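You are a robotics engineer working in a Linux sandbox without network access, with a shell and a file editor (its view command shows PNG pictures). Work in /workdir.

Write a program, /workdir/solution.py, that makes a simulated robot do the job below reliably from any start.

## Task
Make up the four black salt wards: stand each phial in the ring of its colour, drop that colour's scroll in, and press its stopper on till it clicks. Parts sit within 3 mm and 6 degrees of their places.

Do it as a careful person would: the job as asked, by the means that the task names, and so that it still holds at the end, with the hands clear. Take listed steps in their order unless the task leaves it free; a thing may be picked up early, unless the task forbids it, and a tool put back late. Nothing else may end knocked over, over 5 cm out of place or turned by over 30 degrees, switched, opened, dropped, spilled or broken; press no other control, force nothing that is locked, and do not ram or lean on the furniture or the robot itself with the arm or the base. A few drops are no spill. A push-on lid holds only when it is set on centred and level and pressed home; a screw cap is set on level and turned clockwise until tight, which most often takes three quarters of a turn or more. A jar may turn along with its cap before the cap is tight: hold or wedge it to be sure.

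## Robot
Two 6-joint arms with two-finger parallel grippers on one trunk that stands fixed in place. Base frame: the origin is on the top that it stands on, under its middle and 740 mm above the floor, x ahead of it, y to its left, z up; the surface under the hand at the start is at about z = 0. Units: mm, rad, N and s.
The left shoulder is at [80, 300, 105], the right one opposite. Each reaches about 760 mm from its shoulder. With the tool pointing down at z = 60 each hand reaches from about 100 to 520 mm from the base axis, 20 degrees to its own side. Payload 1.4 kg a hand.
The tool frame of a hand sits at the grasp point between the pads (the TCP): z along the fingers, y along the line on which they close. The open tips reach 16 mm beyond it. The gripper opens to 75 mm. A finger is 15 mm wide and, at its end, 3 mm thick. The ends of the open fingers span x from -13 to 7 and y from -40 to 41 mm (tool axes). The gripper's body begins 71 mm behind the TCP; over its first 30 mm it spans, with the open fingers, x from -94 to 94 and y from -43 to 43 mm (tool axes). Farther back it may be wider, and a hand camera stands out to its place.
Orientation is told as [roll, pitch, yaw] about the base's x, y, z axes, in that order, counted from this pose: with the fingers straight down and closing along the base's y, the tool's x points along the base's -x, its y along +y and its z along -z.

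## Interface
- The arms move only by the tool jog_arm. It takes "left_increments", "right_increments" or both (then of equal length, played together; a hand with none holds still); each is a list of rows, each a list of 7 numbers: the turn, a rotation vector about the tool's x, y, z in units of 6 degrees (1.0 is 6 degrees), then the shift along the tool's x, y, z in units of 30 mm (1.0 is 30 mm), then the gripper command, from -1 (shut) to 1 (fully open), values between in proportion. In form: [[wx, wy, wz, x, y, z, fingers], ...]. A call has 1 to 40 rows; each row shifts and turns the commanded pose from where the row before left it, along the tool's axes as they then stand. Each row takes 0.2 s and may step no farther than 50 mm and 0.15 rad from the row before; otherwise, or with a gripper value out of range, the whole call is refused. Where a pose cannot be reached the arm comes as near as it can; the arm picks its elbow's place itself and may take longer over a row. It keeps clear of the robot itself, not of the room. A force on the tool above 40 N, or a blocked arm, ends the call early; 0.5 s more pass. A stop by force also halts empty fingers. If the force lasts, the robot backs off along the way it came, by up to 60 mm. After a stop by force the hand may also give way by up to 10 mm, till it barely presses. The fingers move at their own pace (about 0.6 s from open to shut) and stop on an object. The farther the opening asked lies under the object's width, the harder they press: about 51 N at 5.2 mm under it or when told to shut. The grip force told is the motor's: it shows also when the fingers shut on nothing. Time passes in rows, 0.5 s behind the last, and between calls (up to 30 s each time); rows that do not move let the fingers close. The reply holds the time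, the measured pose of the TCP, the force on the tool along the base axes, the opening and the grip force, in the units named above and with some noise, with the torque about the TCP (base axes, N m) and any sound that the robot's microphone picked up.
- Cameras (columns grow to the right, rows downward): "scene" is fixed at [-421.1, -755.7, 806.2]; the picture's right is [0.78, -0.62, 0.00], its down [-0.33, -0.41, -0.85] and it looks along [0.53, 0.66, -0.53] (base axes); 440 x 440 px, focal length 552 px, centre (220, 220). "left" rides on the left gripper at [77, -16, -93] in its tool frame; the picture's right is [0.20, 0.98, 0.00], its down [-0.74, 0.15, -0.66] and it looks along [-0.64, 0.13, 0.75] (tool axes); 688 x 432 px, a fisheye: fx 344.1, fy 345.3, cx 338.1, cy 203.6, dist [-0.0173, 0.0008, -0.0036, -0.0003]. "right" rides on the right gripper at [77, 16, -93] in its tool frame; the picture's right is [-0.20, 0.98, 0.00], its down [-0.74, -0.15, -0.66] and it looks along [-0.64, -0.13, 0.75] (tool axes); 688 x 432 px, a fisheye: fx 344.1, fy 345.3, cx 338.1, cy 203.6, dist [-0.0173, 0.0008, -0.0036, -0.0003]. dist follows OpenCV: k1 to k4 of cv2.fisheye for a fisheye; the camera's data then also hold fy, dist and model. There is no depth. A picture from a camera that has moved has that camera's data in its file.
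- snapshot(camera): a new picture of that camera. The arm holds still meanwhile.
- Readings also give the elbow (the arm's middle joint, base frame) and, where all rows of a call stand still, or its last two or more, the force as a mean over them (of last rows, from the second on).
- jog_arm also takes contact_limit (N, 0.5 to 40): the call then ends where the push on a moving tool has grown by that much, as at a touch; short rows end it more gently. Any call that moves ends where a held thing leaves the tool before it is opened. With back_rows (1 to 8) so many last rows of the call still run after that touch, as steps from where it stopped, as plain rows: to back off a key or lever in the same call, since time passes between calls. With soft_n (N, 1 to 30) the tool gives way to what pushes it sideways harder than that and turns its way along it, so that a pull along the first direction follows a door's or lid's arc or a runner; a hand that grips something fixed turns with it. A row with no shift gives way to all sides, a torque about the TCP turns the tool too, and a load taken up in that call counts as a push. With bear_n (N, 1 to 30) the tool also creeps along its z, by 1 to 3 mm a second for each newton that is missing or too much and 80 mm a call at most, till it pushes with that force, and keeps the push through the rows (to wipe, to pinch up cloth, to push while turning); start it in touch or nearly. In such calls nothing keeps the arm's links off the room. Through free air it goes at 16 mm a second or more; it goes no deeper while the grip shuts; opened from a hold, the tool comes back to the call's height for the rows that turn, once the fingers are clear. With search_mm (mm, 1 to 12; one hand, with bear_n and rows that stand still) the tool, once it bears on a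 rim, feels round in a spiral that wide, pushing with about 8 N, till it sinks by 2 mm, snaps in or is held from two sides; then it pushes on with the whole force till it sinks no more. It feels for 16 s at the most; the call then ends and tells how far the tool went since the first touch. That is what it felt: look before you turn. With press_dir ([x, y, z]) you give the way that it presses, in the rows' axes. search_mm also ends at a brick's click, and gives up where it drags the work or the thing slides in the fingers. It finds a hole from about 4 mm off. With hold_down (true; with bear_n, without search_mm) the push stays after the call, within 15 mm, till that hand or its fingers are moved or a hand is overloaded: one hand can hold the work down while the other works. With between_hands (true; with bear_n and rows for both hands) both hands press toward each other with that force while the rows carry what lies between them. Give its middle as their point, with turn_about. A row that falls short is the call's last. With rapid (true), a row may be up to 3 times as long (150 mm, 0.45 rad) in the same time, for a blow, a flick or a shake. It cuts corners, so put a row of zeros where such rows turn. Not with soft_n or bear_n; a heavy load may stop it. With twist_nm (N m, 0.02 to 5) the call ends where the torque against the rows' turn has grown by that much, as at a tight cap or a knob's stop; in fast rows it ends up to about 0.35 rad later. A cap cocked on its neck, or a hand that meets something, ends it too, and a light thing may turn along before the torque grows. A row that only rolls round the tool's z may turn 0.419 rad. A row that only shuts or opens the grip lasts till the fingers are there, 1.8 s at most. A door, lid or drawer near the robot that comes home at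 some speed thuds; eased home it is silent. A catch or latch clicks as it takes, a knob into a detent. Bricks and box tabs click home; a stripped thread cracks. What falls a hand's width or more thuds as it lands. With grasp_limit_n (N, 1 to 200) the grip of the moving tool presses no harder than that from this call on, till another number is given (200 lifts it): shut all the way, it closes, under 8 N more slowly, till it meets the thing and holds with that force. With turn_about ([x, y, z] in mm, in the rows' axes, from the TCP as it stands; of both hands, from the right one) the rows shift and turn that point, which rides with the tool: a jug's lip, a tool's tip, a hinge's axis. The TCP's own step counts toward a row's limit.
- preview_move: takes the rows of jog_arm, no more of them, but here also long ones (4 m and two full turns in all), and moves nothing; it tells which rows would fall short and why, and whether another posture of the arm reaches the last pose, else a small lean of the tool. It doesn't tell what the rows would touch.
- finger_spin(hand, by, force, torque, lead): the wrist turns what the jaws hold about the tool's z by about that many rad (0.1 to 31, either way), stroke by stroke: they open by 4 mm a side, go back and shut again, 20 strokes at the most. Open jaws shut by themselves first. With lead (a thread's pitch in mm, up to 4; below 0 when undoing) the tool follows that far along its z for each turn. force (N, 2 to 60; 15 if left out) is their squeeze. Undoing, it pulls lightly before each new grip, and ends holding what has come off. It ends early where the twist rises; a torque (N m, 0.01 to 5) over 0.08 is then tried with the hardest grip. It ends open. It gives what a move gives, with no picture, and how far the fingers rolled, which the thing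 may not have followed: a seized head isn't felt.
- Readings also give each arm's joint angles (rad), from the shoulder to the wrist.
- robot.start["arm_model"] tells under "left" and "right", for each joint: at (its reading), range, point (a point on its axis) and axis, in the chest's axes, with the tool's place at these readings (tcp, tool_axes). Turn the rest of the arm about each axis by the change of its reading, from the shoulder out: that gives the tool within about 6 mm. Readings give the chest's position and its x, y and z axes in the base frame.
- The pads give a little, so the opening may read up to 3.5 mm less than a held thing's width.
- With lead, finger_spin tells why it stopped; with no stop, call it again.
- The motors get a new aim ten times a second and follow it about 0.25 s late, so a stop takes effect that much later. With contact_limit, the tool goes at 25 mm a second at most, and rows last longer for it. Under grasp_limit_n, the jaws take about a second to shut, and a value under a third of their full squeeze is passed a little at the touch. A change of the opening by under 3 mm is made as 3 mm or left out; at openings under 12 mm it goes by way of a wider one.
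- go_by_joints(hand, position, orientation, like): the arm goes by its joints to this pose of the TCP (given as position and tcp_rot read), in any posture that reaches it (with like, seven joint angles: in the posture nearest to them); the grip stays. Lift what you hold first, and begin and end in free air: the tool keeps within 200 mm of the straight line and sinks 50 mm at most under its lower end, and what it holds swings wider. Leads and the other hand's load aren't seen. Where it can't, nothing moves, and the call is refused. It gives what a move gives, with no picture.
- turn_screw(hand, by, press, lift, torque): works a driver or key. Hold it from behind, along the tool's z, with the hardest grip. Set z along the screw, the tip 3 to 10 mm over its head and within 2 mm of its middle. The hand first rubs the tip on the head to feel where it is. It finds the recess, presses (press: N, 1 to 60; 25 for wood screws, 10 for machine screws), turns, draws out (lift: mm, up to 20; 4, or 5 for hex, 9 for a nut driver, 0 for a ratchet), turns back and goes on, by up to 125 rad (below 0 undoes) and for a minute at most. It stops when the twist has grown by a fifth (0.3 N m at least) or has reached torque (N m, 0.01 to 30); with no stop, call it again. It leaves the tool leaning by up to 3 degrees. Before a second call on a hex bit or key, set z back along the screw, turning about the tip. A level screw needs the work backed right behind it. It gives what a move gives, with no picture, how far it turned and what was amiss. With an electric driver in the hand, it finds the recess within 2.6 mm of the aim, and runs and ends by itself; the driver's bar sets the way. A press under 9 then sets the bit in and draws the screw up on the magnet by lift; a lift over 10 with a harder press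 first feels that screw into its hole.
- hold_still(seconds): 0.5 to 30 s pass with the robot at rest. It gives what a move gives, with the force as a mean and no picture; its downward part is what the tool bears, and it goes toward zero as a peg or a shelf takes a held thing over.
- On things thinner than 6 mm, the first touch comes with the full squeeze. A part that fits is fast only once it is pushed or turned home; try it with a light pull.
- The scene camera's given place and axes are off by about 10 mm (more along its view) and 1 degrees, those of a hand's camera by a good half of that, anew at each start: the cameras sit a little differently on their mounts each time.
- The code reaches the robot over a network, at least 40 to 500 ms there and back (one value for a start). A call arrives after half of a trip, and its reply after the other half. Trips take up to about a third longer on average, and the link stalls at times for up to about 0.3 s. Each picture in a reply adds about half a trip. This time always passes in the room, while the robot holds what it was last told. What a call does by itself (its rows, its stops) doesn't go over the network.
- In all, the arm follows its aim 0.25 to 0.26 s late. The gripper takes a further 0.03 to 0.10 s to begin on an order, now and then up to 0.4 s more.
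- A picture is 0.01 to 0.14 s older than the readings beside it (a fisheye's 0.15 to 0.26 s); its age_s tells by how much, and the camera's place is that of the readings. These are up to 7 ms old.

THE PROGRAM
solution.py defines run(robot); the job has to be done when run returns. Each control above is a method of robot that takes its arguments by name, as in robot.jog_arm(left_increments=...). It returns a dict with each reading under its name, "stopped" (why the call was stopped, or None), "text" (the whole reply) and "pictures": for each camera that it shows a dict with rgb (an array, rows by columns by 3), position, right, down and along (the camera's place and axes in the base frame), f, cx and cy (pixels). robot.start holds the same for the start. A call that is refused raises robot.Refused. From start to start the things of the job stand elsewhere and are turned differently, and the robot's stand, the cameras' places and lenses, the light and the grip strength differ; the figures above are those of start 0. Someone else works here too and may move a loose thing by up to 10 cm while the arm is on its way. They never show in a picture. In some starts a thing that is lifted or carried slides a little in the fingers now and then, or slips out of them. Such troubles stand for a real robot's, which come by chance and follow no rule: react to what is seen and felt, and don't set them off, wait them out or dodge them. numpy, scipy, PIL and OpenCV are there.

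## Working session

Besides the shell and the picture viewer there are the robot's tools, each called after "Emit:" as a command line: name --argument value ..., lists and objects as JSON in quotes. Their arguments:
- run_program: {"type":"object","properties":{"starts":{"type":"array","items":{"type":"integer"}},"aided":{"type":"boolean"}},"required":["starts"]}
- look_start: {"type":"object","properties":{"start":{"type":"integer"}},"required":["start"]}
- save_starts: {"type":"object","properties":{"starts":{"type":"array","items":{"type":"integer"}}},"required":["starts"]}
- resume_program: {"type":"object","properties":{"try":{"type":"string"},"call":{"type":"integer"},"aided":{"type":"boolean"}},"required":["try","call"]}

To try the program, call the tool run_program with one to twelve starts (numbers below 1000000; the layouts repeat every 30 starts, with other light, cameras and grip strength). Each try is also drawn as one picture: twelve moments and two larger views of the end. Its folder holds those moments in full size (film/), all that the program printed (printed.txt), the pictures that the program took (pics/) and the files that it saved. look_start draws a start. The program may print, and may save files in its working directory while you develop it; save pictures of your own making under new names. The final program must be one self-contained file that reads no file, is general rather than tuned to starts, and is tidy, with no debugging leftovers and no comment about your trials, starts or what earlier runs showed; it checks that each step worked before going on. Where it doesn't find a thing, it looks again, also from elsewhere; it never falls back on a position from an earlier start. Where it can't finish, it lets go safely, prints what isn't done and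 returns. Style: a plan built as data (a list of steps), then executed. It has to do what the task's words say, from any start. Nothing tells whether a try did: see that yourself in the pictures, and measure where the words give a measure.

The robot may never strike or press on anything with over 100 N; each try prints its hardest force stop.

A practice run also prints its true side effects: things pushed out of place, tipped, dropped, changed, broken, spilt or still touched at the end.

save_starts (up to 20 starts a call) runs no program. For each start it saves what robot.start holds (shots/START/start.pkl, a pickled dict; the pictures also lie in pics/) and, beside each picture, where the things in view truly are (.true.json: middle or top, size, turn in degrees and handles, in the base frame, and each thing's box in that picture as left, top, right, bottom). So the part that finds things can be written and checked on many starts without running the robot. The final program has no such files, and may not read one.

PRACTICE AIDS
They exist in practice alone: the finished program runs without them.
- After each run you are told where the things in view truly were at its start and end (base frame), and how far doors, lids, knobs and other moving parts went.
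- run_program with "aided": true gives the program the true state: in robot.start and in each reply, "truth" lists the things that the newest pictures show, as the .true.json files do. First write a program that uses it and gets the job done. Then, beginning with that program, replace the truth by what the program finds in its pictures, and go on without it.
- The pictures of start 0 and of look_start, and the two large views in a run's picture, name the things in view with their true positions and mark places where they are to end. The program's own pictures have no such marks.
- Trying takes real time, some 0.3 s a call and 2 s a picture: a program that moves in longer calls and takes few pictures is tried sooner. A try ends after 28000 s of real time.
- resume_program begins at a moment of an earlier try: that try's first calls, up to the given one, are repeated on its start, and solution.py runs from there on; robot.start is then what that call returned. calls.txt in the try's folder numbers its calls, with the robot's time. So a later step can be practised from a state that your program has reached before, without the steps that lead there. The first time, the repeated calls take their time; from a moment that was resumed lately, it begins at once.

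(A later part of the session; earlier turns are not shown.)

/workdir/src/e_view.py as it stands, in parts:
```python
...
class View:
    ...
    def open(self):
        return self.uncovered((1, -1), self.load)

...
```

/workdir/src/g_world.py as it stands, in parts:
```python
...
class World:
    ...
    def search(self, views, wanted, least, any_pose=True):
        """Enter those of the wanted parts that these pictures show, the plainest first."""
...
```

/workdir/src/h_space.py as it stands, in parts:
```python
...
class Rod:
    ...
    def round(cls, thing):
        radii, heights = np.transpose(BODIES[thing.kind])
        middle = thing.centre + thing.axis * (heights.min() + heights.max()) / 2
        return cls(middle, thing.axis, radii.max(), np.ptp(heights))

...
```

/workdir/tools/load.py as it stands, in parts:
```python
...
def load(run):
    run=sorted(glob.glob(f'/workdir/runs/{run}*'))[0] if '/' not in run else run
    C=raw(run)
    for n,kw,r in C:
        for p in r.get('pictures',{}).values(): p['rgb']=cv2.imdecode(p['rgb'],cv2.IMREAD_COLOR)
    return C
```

Emit:
run_program --starts '[2065]' --aided true

```text
start 2065: the program ran to its end; ended at 36 s after 241 calls; force stops 0; side effects: none; picture: runs/039_start2065/film.png
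truly, at the start (base frame, mm): soapstone holder middle [352.0, 71.0, 16.0], turned -5.0 degrees; green phial middle [392.0, 431.0, 54.0], turned -90.0 degrees; green scroll middle [358.0, -94.0, 36.0], turned -96.0 degrees; yellow phial middle [260.0, 431.0, 54.0], turned -90.0 degrees; yellow scroll middle [436.0, -246.0, 18.0], turned -150.0 degrees; red phial middle [458.0, 341.0, 54.0], turned -90.0 degrees; red scroll middle [274.0, -102.0, 36.0], turned -81.0 degrees; blue phial middle [326.0, 341.0, 54.0], turned -90.0 degrees; blue scroll middle [437.0, -69.0, 18.0], turned -134.0 degrees; green stopper middle [366.0, -141.0, 30.0], turned -137.0 degrees; yellow stopper middle [383.0, -279.0, 12.0], turned 162.0 degrees; red stopper middle [549.0, -162.0, 12.0], turned -34.0 degrees; phial board middle [360.0, 391.0, 9.0], turned -90.0 degrees; stopper board middle [360.0, -159.0, 9.0], turned -90.0 degrees; ward set leaflet middle [617.0, 116.0, 133.0], turned -90.0 degrees; purple t-shirt middle [190.0, -490.0, 26.0], its own corners (two of the hem, then the upper outer ends) [[102.0, -443.0, 2.0], [218.0, -561.0, 2.0], [237.0, -539.0, 16.0], [168.0, -416.0, 1.0]], the middle of its top edge [297.0, -554.0, 8.0], 20% lying open
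truly, at the end (base frame, mm): soapstone holder middle [352.0, 71.0, 16.0], turned -5.0 degrees; green phial middle [392.0, 431.0, 54.0], turned -90.0 degrees; green scroll middle [358.0, -94.0, 36.0], turned -96.0 degrees; yellow phial middle [260.0, 431.0, 54.0], turned -90.0 degrees; yellow scroll middle [436.0, -246.0, 18.0], turned -150.0 degrees; red phial middle [458.0, 341.0, 54.0], turned -90.0 degrees; red scroll middle [274.0, -102.0, 36.0], turned -81.0 degrees; blue phial middle [326.0, 341.0, 54.0], turned -90.0 degrees; blue scroll middle [437.0, -69.0, 18.0], turned -134.0 degrees; green stopper middle [366.0, -141.0, 30.0], turned -137.0 degrees; yellow stopper middle [383.0, -279.0, 12.0], turned 162.0 degrees; red stopper middle [549.0, -162.0, 12.0], turned -34.0 degrees; blue stopper middle [182.0, -226.0, 12.0], turned -52.0 degrees; phial board middle [360.0, 391.0, 9.0], turned -90.0 degrees; stopper board middle [360.0, -159.0, 9.0], turned -90.0 degrees; purple t-shirt middle [190.0, -490.0, 26.0], its own corners (two of the hem, then the upper outer ends) [[102.0, -443.0, 2.0], [218.0, -561.0, 2.0], [237.0, -539.0, 16.0], [168.0, -416.0, 1.0]], the middle of its top edge [297.0, -554.0, 8.0], 20% lying open
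```

```bash
cd /workdir && cat src/c_camera.py src/e_view.py
```

```text
# ---------------------------------------------------------------- pictures

# Hues of the wooden table top and of empty glass, and how a scroll behind the glass turns its hue.
WOOD, GLASS = np.array([0.26, 0.37]), np.array([-0.015, 0.195])
TINTS = {"red": (1, -0.2), "green": (-0.8, 0.6), "blue": (-0.3, -0.95), "yellow": (0.1, 1)}


def hues(rgb):
    """The logarithms of red over green and of green over blue."""
    return -np.diff(np.log(rgb + np.float32(6)))


def white_balance(image):
    """A table of levels that takes a camera's colour cast out, judged by its picture of the table top."""
    pixels = cv2.GaussianBlur(image, (0, 0), 2).reshape(-1, 3)
    casts = hues(pixels[(pixels.max(1) > 100) & (pixels.max(1) < 235)]) - WOOD
    casts = np.vstack([casts[abs(casts).max(1) < 0.28], np.zeros((2000, 2))])
    redder, yellower = np.clip(np.median(casts[casts[:, 0] >= np.median(casts[:, 0])], 0), -0.15, 0.15)
    levels = np.arange(256.0)[None, :, None]
    gains = np.exp(np.array([-redder, 0, yellower]) * (1 - (levels / 255) ** 6))
    return np.uint8(np.clip((levels + 6) * gains - 5.5, 0, 255))


def paint(rgb, colour):
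    """A score that is above zero where the pixels have this colour."""
    level = np.log(rgb + np.float32(6))
    a, b = np.moveaxis(-np.diff(level), -1, 0)
    bleached = np.clip(0.5 * (level[..., 1] - 5.2), 0, 0.15)
    if colour == "red":
        return np.minimum(a - 0.7 * b - 0.3, 3 * (b + 0.12))
    if colour == "green":
        return np.minimum(-a - 0.15, b)
    if colour == "blue":
        return np.minimum(-b - 0.8 * a - 0.2, 2 * (-b - 0.05))
    if colour == "yellow":
        return np.minimum(b - 0.5 * a - 0.52 + bleached, 3 * (0.65 - a)) - 3 * np.maximum(-a - 0.08, 0)
    if colour == "cream":
        return b - 1.8 * np.maximum(a, 0) - 0.24 + 0.85 * bleached - 3 * np.maximum(-a - 0.08, 0)
    if colour == "glare":
        return np.minimum(level[..., 1] - 5.3, 0.15 - a)
    if colour == "white":
        return level[..., 2] - 4.8
    return 4.6 - level.max(-1)


def shade(kind, colour):
    """The colour by which a part is told; the yellow ring is paler than the rest."""
    return "cream" if (kind, colour) == ("ring", "yellow") else colour


def normals(outline, inside):
    """Unit normals of short pieces of outline (n, 2 ends, 2), pointing away from the inside."""
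    normal = unit((outline[:, 1] - outline[:, 0])[:, ::-1] * [1, -1] + 1e-9)
    return normal * np.sign(((outline[:, 0] - inside) * normal).sum(1))[:, None]


def edges(image, pixels, normal, colour, span):
    """Where the colour ends along each normal, within the span, or with no colour where anything changes.

    Also tells which edges are there.
    """
    steps = np.arange(-span - 3, span + 3.01, 0.5)
    places = np.float32(pixels[:, None] + steps[:, None] * normal[:, None])
    profile = np.float32(cv2.remap(image, places[..., 0], places[..., 1], cv2.INTER_LINEAR))
    score = paint(profile, colour) if colour else profile / (profile.mean((1, 2), keepdims=True) + 12)
    if colour in COLOURS:
        darkness = 42 - profile.max(-1)
        score = np.maximum(score, np.minimum(darkness / 40, 0.1) - 0.1 * np.maximum(-darkness, 0))
    elif colour == "white":
        score -= np.maximum(score.min(1, keepdims=True), 0)
    inner, outer = (score[:, 2:-10] + score[:, 4:-8]) / 2, (score[:, 8:-4] + score[:, 10:-2]) / 2
    if colour:
        contrast = np.clip(inner, -0.5, 0.35) - np.clip(outer, -0.15, 0.8) + 0.2 * (inner - outer)
    else:
        contrast = 0.3 * np.linalg.norm(inner - outer, axis=-1) ** 0.5
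    contrast *= np.exp(-0.3 * (steps[6:-6] / span) ** 2)
    rows, best = np.arange(len(pixels)), contrast.argmax(1)
    piece = profile[rows[:, None], best[:, None] + np.arange(13)]
    beyond = piece[:, 10:12].mean(1)
    step = piece[:, 1:3].mean(1) - beyond
    share = ((piece - beyond[:, None]) * step[:, None]).sum(2) / ((step ** 2).sum(1) + 1e-6)[:, None]
    offset = steps[best + 6] + (np.clip(share[:, 2:11], 0, 1).sum(1) - 4.5) / 2
    found = (contrast[rows, best] > 0.15) & (not colour or inner[rows, best] > -0.1)
    found &= (places.min((1, 2)) > 1) & (places.max(1) < np.array(image.shape[1::-1]) - 2).all(1)
    return pixels + offset[:, None] * normal, found


class Lens:
    """A fisheye lens."""

    def __init__(self, picture):
        self.focal = np.array([picture["f"], picture["fy"]])
        self.centre = np.array([picture["cx"], picture["cy"]])
        self.stretch = np.r_[picture["dist"][::-1], 1]

    def project(self, points):
        radius = np.hypot(points[..., 0], points[..., 1]) + 1e-9
        angle = np.minimum(np.arctan2(radius, points[..., 2]), 1.5)
        scale = angle * np.polyval(self.stretch, angle ** 2) / radius
        return self.centre + self.focal * points[..., :2] * scale[..., None]

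    def rays(self, pixels):
        flat = (pixels - self.centre) / self.focal
        angle = radius = np.linalg.norm(flat, axis=-1, keepdims=True) + 1e-9
        for _ in range(5):
            angle = radius / np.polyval(self.stretch, angle ** 2)
        return np.concatenate([flat * np.sin(angle) / radius, np.cos(angle)], -1)
# ---------------------------------------------------------------- seeing parts in one picture

# How a load may have slid in the fingers, the likeliest first: the ranges of its drop, side shift and swing
# (mm and degrees), how far a fit may depart from those, and the score that ends the search.
SLIDES = [
    (([0], [0], [0]), (1, 0.3, 0.6), 1.05),
    ((range(-8, 42, 2), [0], range(-28, 29, 4)), (2, 0.4, 1.5), 0.95),
    ((range(-6, 31, 3), range(-10, 11, 2), range(-48, 49, 8)), (2, 1.5, 3), 0.6),
]


def fill(canvas, pixels, value):
    cv2.fillPoly(canvas, [np.int32(np.round(pixels * 16))], value, cv2.LINE_8, 4)


def joined(mask, reach):
    """The mask with its narrow gaps closed."""
    disc = cv2.getStructuringElement(cv2.MORPH_ELLIPSE, (2 * round(reach) + 1,) * 2)
    return cv2.morphologyEx(np.uint8(mask), cv2.MORPH_CLOSE, disc) > 0


def sample(image, pixels):
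    """The image at these pixels, and zero outside it."""
    column, row = np.moveaxis(np.int32(np.round(pixels)), -1, 0)
    inside = (column >= 0) & (column < image.shape[1]) & (row >= 0) & (row < image.shape[0])
    return image[row * inside, column * inside] * inside


@dataclass
class Sighting:
    """A part's centre and axis in a camera's frame; the weight turns a misfit into standard deviations."""
    view: "View"
    thing: Thing
    state: np.ndarray
    weight: np.ndarray
    quality: float
    misfit: float = 0.0


class View:
    """A hand camera's picture and the arm's state when it was taken."""

    def __init__(self, picture, arm):
        self.image, self.lens, self.arm = cv2.LUT(picture["rgb"], arm.balance), Lens(picture), arm
        self.q, self.ways, self.width, self.load = arm.q, arm.ways, arm.width, arm.load
        self.slack = np.zeros(6)
        self.place()

    def place(self):
        self.pose = self.arm.true_tool(self.q, self.ways, self.slack) @ self.arm.mount

    @property
    def eye(self):
        return self.pose[:3, 3]

    def pixels(self, points):
        return self.lens.project((points - self.eye) @ self.pose[:3, :3])

    def rays(self, pixels):
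        return self.lens.rays(pixels) @ self.pose[:3, :3].T

    @lru_cache(maxsize=100)
    def mask(self, colour):
        smooth = cv2.GaussianBlur(self.image, (0, 0), 0.7)
        mask = (paint(smooth, colour) > 0) & (self.brightness > 24)
        if colour in ("yellow", "cream"):
            mask &= cv2.dilate(np.uint8(self.mask("green")), np.ones((7, 7), np.uint8)) == 0
        return mask

    @cached_property
    def brightness(self):
        return cv2.GaussianBlur(self.image, (0, 0), 0.7).max(-1)

    @cached_property
    def exposure(self):
        return np.median(self.brightness)

    def blobs(self, colour, known=()):
        """The middles and areas of the patches of this colour that lie beside the known things."""
        covered = np.zeros(self.image.shape[:2], np.uint8)
        for thing in known:
            if unit(thing.centre - self.eye) @ self.pose[:3, 2] > 0.3:
                fill(covered, self.pixels(thing.silhouette(self.eye)), 1)
        mask = joined(self.mask(colour), 4) & (cv2.dilate(covered, np.ones((5, 5), np.uint8)) == 0)
        _, _, stats, middles = cv2.connectedComponentsWithStats(np.uint8(mask))
        return [(middle, area) for middle, area in zip(middles[1:], stats[1:, 4]) if area > 60]

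    def on_paper(self, pixel, area):
        """Whether the surroundings of a patch are white or grey, not wood."""
        around = np.float32([sample(self.image[..., k], pixel + CIRCLE * (area ** 0.5 + 4)) for k in (0, 2)])
        return np.median((around[0] - around[1]) / (around[0] + 1)) < 0.2

    def uncovered(self, sides, load=None):
        """The pixels that these fingers and the load leave free."""
        canvas = np.zeros(self.image.shape[:2], np.uint8)
        cv2.circle(canvas, np.int32(self.lens.centre), 335, 1, -1)
        for shape in self.arm.shadows(self.lens, self.width, sides, load):
            fill(canvas, shape, 0)
        return cv2.erode(canvas, np.ones((5, 5), np.uint8))

    @cached_property
    def open(self):
        return self.uncovered((1, -1), self.load)

    def clear(self, thing, others, canvas=None):
        """The pixels where nothing covers the thing or could be taken for it."""
        canvas = self.open.copy() if canvas is None else canvas
        for other in others:
            if other.hides(thing, self.eye):
                fill(canvas, self.pixels(other.silhouette(self.eye)), 0)
            elif other.colour == thing.colour and other.in_line(thing, self.eye):
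                shapes = [self.pixels(shape) for shape in other.shapes(self.eye, PATCHES[other.kind][0])]
                cv2.fillPoly(canvas, [np.int32(np.round(shape)) for shape in shapes], 0)
        return canvas

    def render(self, thing, patch, margin=8):
        """The pixels round a patch, and which of them it should colour."""
        shapes = [self.pixels(shape) for shape in thing.shapes(self.eye, patch)]
        corner = np.floor(shapes[0].min(0)) - margin
        width, height = np.int32(np.minimum(shapes[0].max(0) + margin - corner, 400))
        canvas = np.zeros((height, width), np.uint8)
        for shape, value in zip(shapes, (1, 0)):
            fill(canvas, shape - corner, value)
        return corner + np.stack(np.meshgrid(np.arange(width), np.arange(height)), -1), canvas > 0

    def telling(self, thing, pixels):
        """Which pixels could show the thing's colour: none in deep shade, in glare on its top or by its cork."""
        canvas, corner = np.uint8(sample(self.brightness, pixels) > max(30, self.exposure / 4)), pixels[0, 0]
        if thing.kind in ("scroll", "stopper") and thing.upright:
            top = np.zeros_like(canvas)
            fill(top, self.pixels(outline(self.eye, thing.centre, thing.axis, BODIES[thing.kind][2:])) - corner, 1)
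            canvas[(top & sample(self.mask("glare"), pixels)) > 0] = 0
        elif thing.kind == "stopper":
            corks = thing.shapes(self.eye, PATCHES["stopper"][0])[1:]
            cv2.polylines(canvas, [np.int32(np.round(self.pixels(cork) - corner)) for cork in corks], True, 0, 2)
        return canvas > 0

    def overlap(self, thing, clear):
        """How well the thing's colour matches the picture, what share of it is in view, and how far off it seems."""
        if unit(thing.centre - self.eye) @ self.pose[:3, 2] < 0.5:
            return 0.0, 0.0, np.zeros(3)
        pixels, drawn = self.render(thing, PATCHES[thing.kind][0])
        open_to_view = sample(clear, pixels) > 0
        seen = np.uint8(sample(self.mask(shade(*thing.key)), pixels))
        if (thing.kind in ("scroll", "stopper") or not thing.upright) and (seen & drawn).any():
            hull = np.zeros_like(seen)
            fill(hull, cv2.convexHull(cv2.findNonZero(seen & drawn))[:, 0], 1)
            seen |= hull & (thing.kind == "scroll" or sample(self.mask("glare"), pixels))
        seen = joined(seen, 700 / np.linalg.norm(thing.centre - self.eye))
        open_to_view &= seen | self.telling(thing, pixels)
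        shown, seen = drawn & open_to_view, seen & open_to_view
        share = shown.sum() / max(drawn.sum(), 1)
        if not shown.any() or not seen.any():
            return 0.0, share, np.zeros(3)
        rays = self.rays(np.array([pixels[seen].mean(0), pixels[shown].mean(0)]))
        spots = rays / np.minimum(rays[:, 2:], -0.1) * (thing.centre[2] - self.eye[2])
        match = (shown & seen).sum() / (shown | seen).sum()
        if thing.kind == "phial" and not thing.upright:
            match *= min(0.55 + 0.6 * self.salted(thing, clear), 1)
        return match, share, spots[0] - spots[1]

    def within(self, thing, patch, clear):
        """The colours of the clear pixels of a patch."""
        pixels, drawn = self.render(thing, patch)
        column, row = np.int32(pixels[drawn & (sample(clear, pixels) > 0)]).T
        return self.image[row, column]

    def salted(self, phial, clear):
        """What share of a phial's lower end shows darker than its neck."""
        salt, neck = (self.within(phial, patch, clear).max(1) for patch in (SALT, NECK))
        return ((salt < 0.87 * np.median(np.r_[neck, 0.8 * self.exposure])).sum() + 24) / (len(salt) + 30)

    def tint(self, scroll, clear):
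        """How much of a scroll's colour shows through the glass of its phial."""
        colours = self.within(scroll, Patch([(5, -12), (5, 17)]), clear)
        return (np.median(hues(colours), 0) - GLASS) @ TINTS[scroll.colour] if len(colours) else 0

    def contour(self, thing, patch, clear, any_edge):
        """Points on a patch's visible outline, their pixels and the normals there."""
        around, drawn = self.render(thing, patch)
        found = []
        for shape, sign in zip(thing.shapes(self.eye, patch), (1, -1)):
            line = np.vstack([shape, shape[:1]])
            lengths = np.linalg.norm(np.diff(self.pixels(line), axis=0), axis=1)
            pieces = subdivide(line, lengths / 2.5)
            ends = self.pixels(pieces)
            points, pixels = pieces[:, 0], ends[:, 0]
            normal = sign * normals(ends, pixels.mean(0))
            keep = sample(drawn, pixels - normal - around[0, 0]) & ~sample(drawn, pixels + 2 * normal - around[0, 0])
            keep &= (sample(clear, pixels + 2 * normal) & sample(clear, pixels - 2 * normal)) > 0
            if sign < 0:
                sideways = across(thing.axis)
                keep &= unit((points - thing.centre) @ sideways.T) @ unit(sideways @ (self.eye - thing.centre)) > 0.3
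            elif patch.white and not any_edge:
                # A rim's side is white only where it is lit, so its lower edge is left out.
                keep &= (points - thing.centre) @ thing.axis > patch.height - 1.5
            found.append(np.column_stack([points, pixels, normal])[keep])
        return np.split(np.vstack(found), [3, 5], 1)

    def measure(self, thing, clear, spans=(6, 3, 2), doubt=(3, 3, 3, 0.05, 0.05), any_edge=False):
        """Fit the thing's outline to the picture's edges; None if they aren't there."""
        fit, moved = thing, np.zeros(5)
        sideways = across(thing.axis)
        for span in spans:
            rows, gaps, wanted = [], [], 0
            for number, patch in enumerate(PATCHES[thing.kind]):
                points, pixels, normal = self.contour(fit, patch, clear, any_edge)
                if len(points) < 8:
                    continue
                colour = "white" if patch.white else shade(*thing.key)
                ends, found = edges(self.image, pixels, normal, None if any_edge else colour, span)
                nudged = self.pixels(points + np.eye(3)[:, None] / 10)
                slope = ((nudged - pixels) * normal).sum(-1).T * 10
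                tilt = ((points - fit.centre) @ fit.axis)[:, None] * (slope @ sideways.T)
                tilt -= (points - fit.centre) @ sideways.T * (slope @ fit.axis)[:, None]
                rows.append(np.column_stack([slope, tilt, np.tile(np.eye(2)[number], (len(points), 1))])[found])
                gaps.append(((ends - pixels) * normal).sum(1)[found])
                wanted += len(points)
            if sum(map(len, gaps)) < max(14, 0.35 * wanted):
                return None
            rows, gaps = np.vstack(rows), np.concatenate(gaps)
            prior, step = np.r_[doubt, 0.25, 0.25] ** -2.0, np.zeros(7)
            for scale in np.geomspace(span, span / 4, 5):
                weights = 1 / (1 + ((gaps - rows @ step) / scale) ** 2) ** 2 / 0.5 ** 2
                information, pull = rows.T * weights @ rows, rows.T @ (weights * gaps)
                step = np.linalg.solve(information + np.diag(prior), pull - prior * np.r_[moved, 0, 0])
            moved += step[:5]
            last, fit = fit, Thing(*thing.key, fit.centre + step[:3], unit(fit.axis + step[3:5] @ sideways))
        quality = (abs(gaps - rows @ step) < 0.7).sum() / max(wanted, 30)
        if quality < 0.45:
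            return None
        covariance = np.linalg.inv(information + np.diag(np.array([40, 40, 40, 0.6, 0.6, 0.25, 0.25]) ** -2))
        step = covariance @ pull
        whiten = np.linalg.inv(np.linalg.cholesky(covariance[:5, :5] + np.diag([0.1, 0.1, 0.1, 0.005, 0.005]) ** 2))
        axes = self.pose[:3, :3]
        state = np.r_[(last.centre + step[:3] - self.eye) @ axes, (last.axis + step[3:5] @ sideways) @ axes]
        return Sighting(self, thing, state, np.hstack([whiten[:, :3] @ axes, whiten[:, 3:] @ sideways @ axes]), quality)

    def find_load(self):
        """The load's pose in the tool frame as this picture shows it, or None if it isn't in the hand."""
        load, mount, pinch = self.load, self.arm.mount, np.array([0, 1.0, 0])
        tool, clear = self.pose @ np.linalg.inv(mount), self.uncovered([np.sign(mount[1, 3])])
        down = unit(-tool[2, :3] * [1, 0, 1])
        side = np.cross(down, pinch)

        def slid(drop, aside, angle):
            slide = frame(position=drop * down + aside * side - PAD)
            return load.carried(frame(turn(angle * DEG * pinch), PAD) @ slide)

        def match(guess):
            return self.overlap(guess.carried(tool), clear)[0]

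        def oddness(slide):
            return abs(slide[1]) / 150 + abs(slide[2]) / 250

        def fitted(slide, doubt):
            guess = slid(*slide)
            sighting = self.measure(guess.carried(tool), clear, (3, 2, 2), (2, 2, 2, 0.05, 0.05), any_edge=True)
            if not sighting:
                return 0, guess
            swing = np.cross(pinch, [guess.centre - PAD, guess.axis]).ravel() * DEG
            give = np.kron(np.diag([0.4, 0.01]), pinch)
            ways = np.column_stack([np.r_[down, 0, 0, 0], np.r_[side, 0, 0, 0], swing, *give])
            ways[:, :3] *= doubt
            slopes = sighting.weight @ np.kron(np.eye(2), mount[:3, :3].T) @ ways
            gap = sighting.weight @ (sighting.state - guess.carried(np.linalg.inv(mount)).state)
            step = np.linalg.solve(slopes.T @ slopes + np.eye(5), slopes.T @ gap)
            misfit, state = np.linalg.norm(np.r_[slopes @ step - gap, step]), guess.state + ways @ step
            fit = Thing(*load.key, state[:3], unit(state[3:]))
            log("   load", slide, round(sighting.quality, 2), round(match(fit), 2), (step[:3] * doubt).round(1), misfit.round(1)) if not any(slide) else 0  # DBG
            colour = match(fit)
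            return (sighting.quality + colour / 2 - misfit / 30 - oddness(slide)) * (colour > 0.42), fit

        best = (0.5, None)
        for slides, doubt, enough in SLIDES:
            slides = sorted(itertools.product(*slides), key=lambda slide: oddness(slide) - match(slid(*slide)))
            score, fit = max((fitted(slide, doubt) for slide in slides[:12]), key=lambda guess: guess[0])
            if len(slides) > 1: log("   slid?", slides[0], round(match(slid(*slides[0])), 2), round(score, 2), (fit.state - load.state).round(2))  # DBG
            best = (score, fit) if score > best[0] + 0.12 else best
            if best[0] > enough:
                return best[1]
        return slid(*slides[0]) if match(slid(*slides[0])) > 0.55 else None
```

```bash
cd /workdir && python3 - <<'E'
import pickle,numpy as np
O=pickle.load(open('runs/039_start2065/probe.pkl','rb'))
print(len(O)); print(O[0][-1]); print(O[-1][-1])
import collections
T=collections.defaultdict(list)
for r,sl,own,p,qh,q,t in O:
    T[r,sl].append((round(float(own.min()),1), t))
texts=collections.Counter(o[-1][:200] for o in O)
print(len(texts))
for k,v in list(texts.most_common(6)): print(v,k)
E
```

```text
240
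right hand would fall short: row 2, 3 (row 2: the arm would meet the robot's body; short by 25.0 mm and 0.0 rad; no clear posture reaches the last pose from here; it does with the tool turned by [-0.192, 0.489, 0.035] rad about the base axes)
right hand would fall short: row 1 (row 1: joint 4 at its end (1 is at the shoulder); short by 58.0 mm and 1.239 rad; another posture of the arm reaches the last pose)
65
168 every row is in reach
2 right hand would fall short: row 2, 3 (row 2: the arm would meet the robot's body; short by 18.0 mm and 0.0 rad; no clear posture reaches the last pose from here; it does with the tool turned by [0.10
2 right hand would fall short: row 2, 3 (row 2: the arm would meet the robot's body; short by 33.0 mm and 0.0 rad; no clear posture reaches the last pose from here)
2 right hand would fall short: row 2, 3 (row 2: the arm would meet the robot's body; short by 10.0 mm and 0.0 rad; no clear posture reaches the last pose from here; it does with the tool turned by [-0.0
2 right hand would fall short: row 2, 3 (row 2: the arm would meet the robot's body; short by 16.0 mm and 0.0 rad; no clear posture reaches the last pose from here; it does with the tool turned by [-0.2
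2 right hand would fall short: row 3 (row 3: the arm would meet the robot's body; short by 13.0 mm and 0.0 rad; no clear posture reaches the last pose from here; it does with the tool turned by [-0.14, 
```

```bash
cd /workdir && python3 - <<'E'
import pickle,numpy as np,re,collections
O=pickle.load(open('runs/039_start2065/probe.pkl','rb'))
T=collections.defaultdict(list)
for r,sl,own,p,qh,q,t in O:
    if 'every row' in t: s='ok'
    else:
        m=re.search(r'\(row (\d): ([^;]*); short by ([\d.]+)',t); s=f"r{m.group(1)}:{'body' if 'body' in m.group(2) else m.group(2)[:8]}:{float(m.group(3)):.0f}" if m else t[:40]
    T[r,sl].append(f"{own[0]:.1f}/{own[1]:.1f} {s}")
for k,v in T.items(): print(k,' | '.join(v))
E
```

```text
(68, 0) -2.3/-2.7 r2:body:25 | -2.7/-2.7 r2:body:18 | -2.1/-2.8 r2:body:33 | -2.8/-2.8 r3:body:34 | -2.7/-2.9 r2:body:58 | -2.9/-2.7 r2:body:10 | -2.1/-2.9 ok | -2.6/-3.0 r2:body:33 | -2.3/-3.1 r2:body:21 | -1.5/-3.2 ok
(68, 20) -0.2/-1.3 r3:body:32 | 0.2/-1.4 r3:body:25 | 0.7/-1.4 r3:body:18 | -0.5/-1.5 r2:body:5 | -0.7/-1.6 ok | -0.7/-1.7 ok | -0.1/-1.7 ok | -0.4/-1.9 r3:body:28 | -1.0/-2.1 r2:body:6 | -1.3/-2.3 r2:body:9
(68, 30) 1.1/-0.8 r3:body:19 | 1.5/-0.8 r3:body:12 | 0.7/-0.8 r3:body:25 | 1.0/-0.9 ok | 0.8/-1.2 ok | 1.8/-1.2 ok | -0.1/-1.3 r3:body:18 | 4.3/-1.4 ok | -1.1/-1.7 r2:body:6 | -0.2/-1.9 ok
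(68, 40) 1.4/-0.9 r3:body:4 | 3.9/-0.9 ok | 2.9/-1.0 ok | -0.3/-1.1 ok | 0.1/-1.2 ok | 1.5/-1.2 ok | -0.2/-1.3 ok | -1.2/-1.4 r2:body:6 | -0.8/-1.6 r3:body:20 | 1.3/-1.7 ok
(76, 0) -1.4/-1.8 r2:body:25 | -1.6/-1.9 r2:body:21 | -1.7/-1.9 r2:body:16 | -1.7/-2.0 r2:body:18 | -1.2/-2.0 r2:body:6 | -2.1/-1.7 r2:body:10 | -1.8/-2.2 ok | -1.5/-2.2 r2:body:20 | -1.3/-2.3 r3:body:13 | -0.2/-2.4 r3:body:10
(76, 20) 1.3/-0.6 r3:body:12 | 0.7/-0.7 ok | 0.9/-0.8 ok | 0.7/-0.8 r3:body:19 | 0.3/-0.8 r3:body:27 | 1.3/-0.9 r3:body:22 | 2.2/-1.0 ok | 0.9/-1.3 ok | -0.0/-1.4 r3:body:6 | -1.0/-1.6 r2:body:11
(76, 30) 2.0/-0.0 r3:body:6 | 1.4/-0.2 r3:body:15 | 2.2/-0.2 ok | 4.3/-0.3 ok | 4.9/-0.4 ok | 8.4/-0.5 ok | 7.3/-0.8 ok | 11.8/-0.9 ok | 2.1/-1.0 r3:body:13 | 0.1/-1.2 ok
(76, 40) 9.5/0.1 ok | 4.6/-0.1 ok | 7.0/-0.2 ok | 6.4/-0.2 ok | 11.9/-0.3 ok | 7.0/-0.4 ok | -0.2/-0.6 ok | 2.2/-0.7 ok | 0.2/-0.8 ok | 9.3/-0.9 ok
(84, 0) -0.9/-0.9 r2:body:14 | -0.9/-0.9 r2:body:9 | -0.7/-1.1 r3:body:35 | -0.3/-1.2 r2:body:5 | -0.4/-1.2 r3:body:32 | 0.0/-1.2 r3:body:23 | -0.1/-1.3 r3:body:35 | -0.7/-1.3 r2:body:16 | -0.7/-1.4 r2:body:9 | -1.0/-1.5 ok
(84, 20) 1.9/0.1 ok | 2.4/0.1 ok | 2.0/-0.0 r3:body:9 | 2.4/-0.1 ok | 5.9/-0.1 ok | 1.3/-0.3 r3:body:13 | 6.7/-0.4 ok | 8.1/-0.5 ok | 0.6/-0.7 r3:body:26 | 6.3/-0.8 ok
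(84, 30) 12.9/1.6 ok | 8.8/1.2 ok | 8.5/1.0 ok | 4.0/0.8 ok | 5.3/0.3 ok | 11.6/0.2 ok | 10.2/0.1 ok | 17.0/-0.0 ok | 7.2/-0.2 ok | 15.7/-0.4 ok
(84, 40) 19.8/2.5 r1:joint 4 :7 | 18.9/2.2 ok | 17.5/2.0 ok | 15.4/1.3 ok | 15.0/1.1 ok | 12.6/0.6 ok | 12.6/0.4 ok | 1.9/0.3 ok | 15.0/0.1 ok | 2.1/-0.2 ok
(92, 0) 0.3/-0.2 ok | -0.1/-0.2 r3:body:35 | 0.8/-0.2 r3:body:28 | 0.3/-0.3 ok | 0.5/-0.3 ok | 0.8/-0.3 ok | 1.1/-0.4 r3:body:30 | 0.8/-0.5 ok | 0.4/-0.7 ok | 0.2/-0.9 ok
(92, 20) 15.1/2.1 ok | 11.9/2.0 ok | 16.0/1.7 ok | 14.1/1.6 ok | 18.7/1.5 ok | 9.3/1.2 ok | 3.1/0.8 ok | 3.7/0.4 ok | 10.0/0.2 ok | 19.6/0.1 ok
(92, 30) 23.8/5.9 ok | 27.1/5.7 r1:joint 4 :5 | 23.0/5.5 ok | 18.9/3.6 ok | 23.6/3.2 ok | 19.2/2.5 ok | 21.2/2.3 ok | 25.0/2.1 r1:joint 4 :10 | 13.0/1.5 ok | 2.2/0.8 ok
(92, 40) 25.3/7.8 ok | 23.0/6.7 ok | 25.3/6.5 r1:joint 4 :11 | 22.2/5.8 ok | 23.0/5.1 ok | 18.6/4.8 ok | 16.8/3.9 ok | 14.7/2.4 ok | 18.1/1.9 ok | 12.1/1.5 ok
(100, 0) 1.7/1.1 ok | 1.6/1.0 ok | 1.5/0.9 r3:body:9 | 1.8/0.9 r3:body:4 | 1.9/0.7 ok | 1.3/0.6 ok | 1.8/0.4 ok | 1.6/0.3 r3:body:4 | 2.2/-0.1 ok | 0.6/-0.2 r3:body:28
(100, 20) 24.5/9.3 ok | 21.5/8.2 ok | 25.7/7.1 ok | 27.5/6.9 ok | 23.3/6.6 ok | 26.5/6.3 ok | 19.8/4.9 ok | 20.7/4.5 ok | 19.7/3.3 ok | 16.9/2.2 ok
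(100, 30) 32.5/13.5 r1:joint 4 :10 | 28.6/12.9 ok | 29.6/11.3 ok | 31.6/11.1 ok | 27.2/10.4 ok | 31.1/10.0 ok | 22.5/8.5 ok | 27.9/7.9 ok | 24.3/7.5 ok | 28.6/5.6 r1:joint 4 :14
(100, 40) 33.3/15.7 r1:joint 4 :7 | 31.0/14.6 ok | 26.6/12.7 ok | 28.7/12.4 ok | 24.8/11.8 ok | 29.0/11.3 ok | 22.7/10.2 ok | 27.0/9.3 ok | 21.2/7.5 ok | 18.4/2.4 ok
(110, 0) 5.9/2.2 ok | 4.5/2.1 ok | 6.9/1.9 ok | 4.7/1.8 ok | 3.2/1.7 ok | 5.5/1.5 ok | 6.0/1.3 ok | 4.1/1.1 ok | 1.8/0.9 r3:body:4 | 5.9/0.7 ok
(110, 20) 32.8/17.0 ok | 35.3/16.9 ok | 33.2/16.5 ok | 31.8/16.3 ok | 36.3/16.2 ok | 31.0/14.9 ok | 32.5/14.5 ok | 31.8/14.4 ok | 28.0/11.8 ok | 29.8/9.5 ok
(110, 30) 37.3/21.2 ok | 40.6/21.0 ok | 36.7/20.9 r1:joint 4 :16 | 41.0/20.9 r1:joint 4 :20 | 39.1/20.0 ok | 34.8/18.5 ok | 36.1/18.0 ok | 34.3/17.4 ok | 32.0/15.8 ok | 36.1/15.5 ok
(110, 40) 41.1/24.1 r1:joint 4 :5 | 38.7/22.3 ok | 34.8/21.6 ok | 36.9/21.4 ok | 33.2/19.7 ok | 37.0/19.3 ok | 35.7/18.6 ok | 35.6/17.3 ok | 26.8/12.0 ok | 29.5/6.2 r1:joint 4 :58
```

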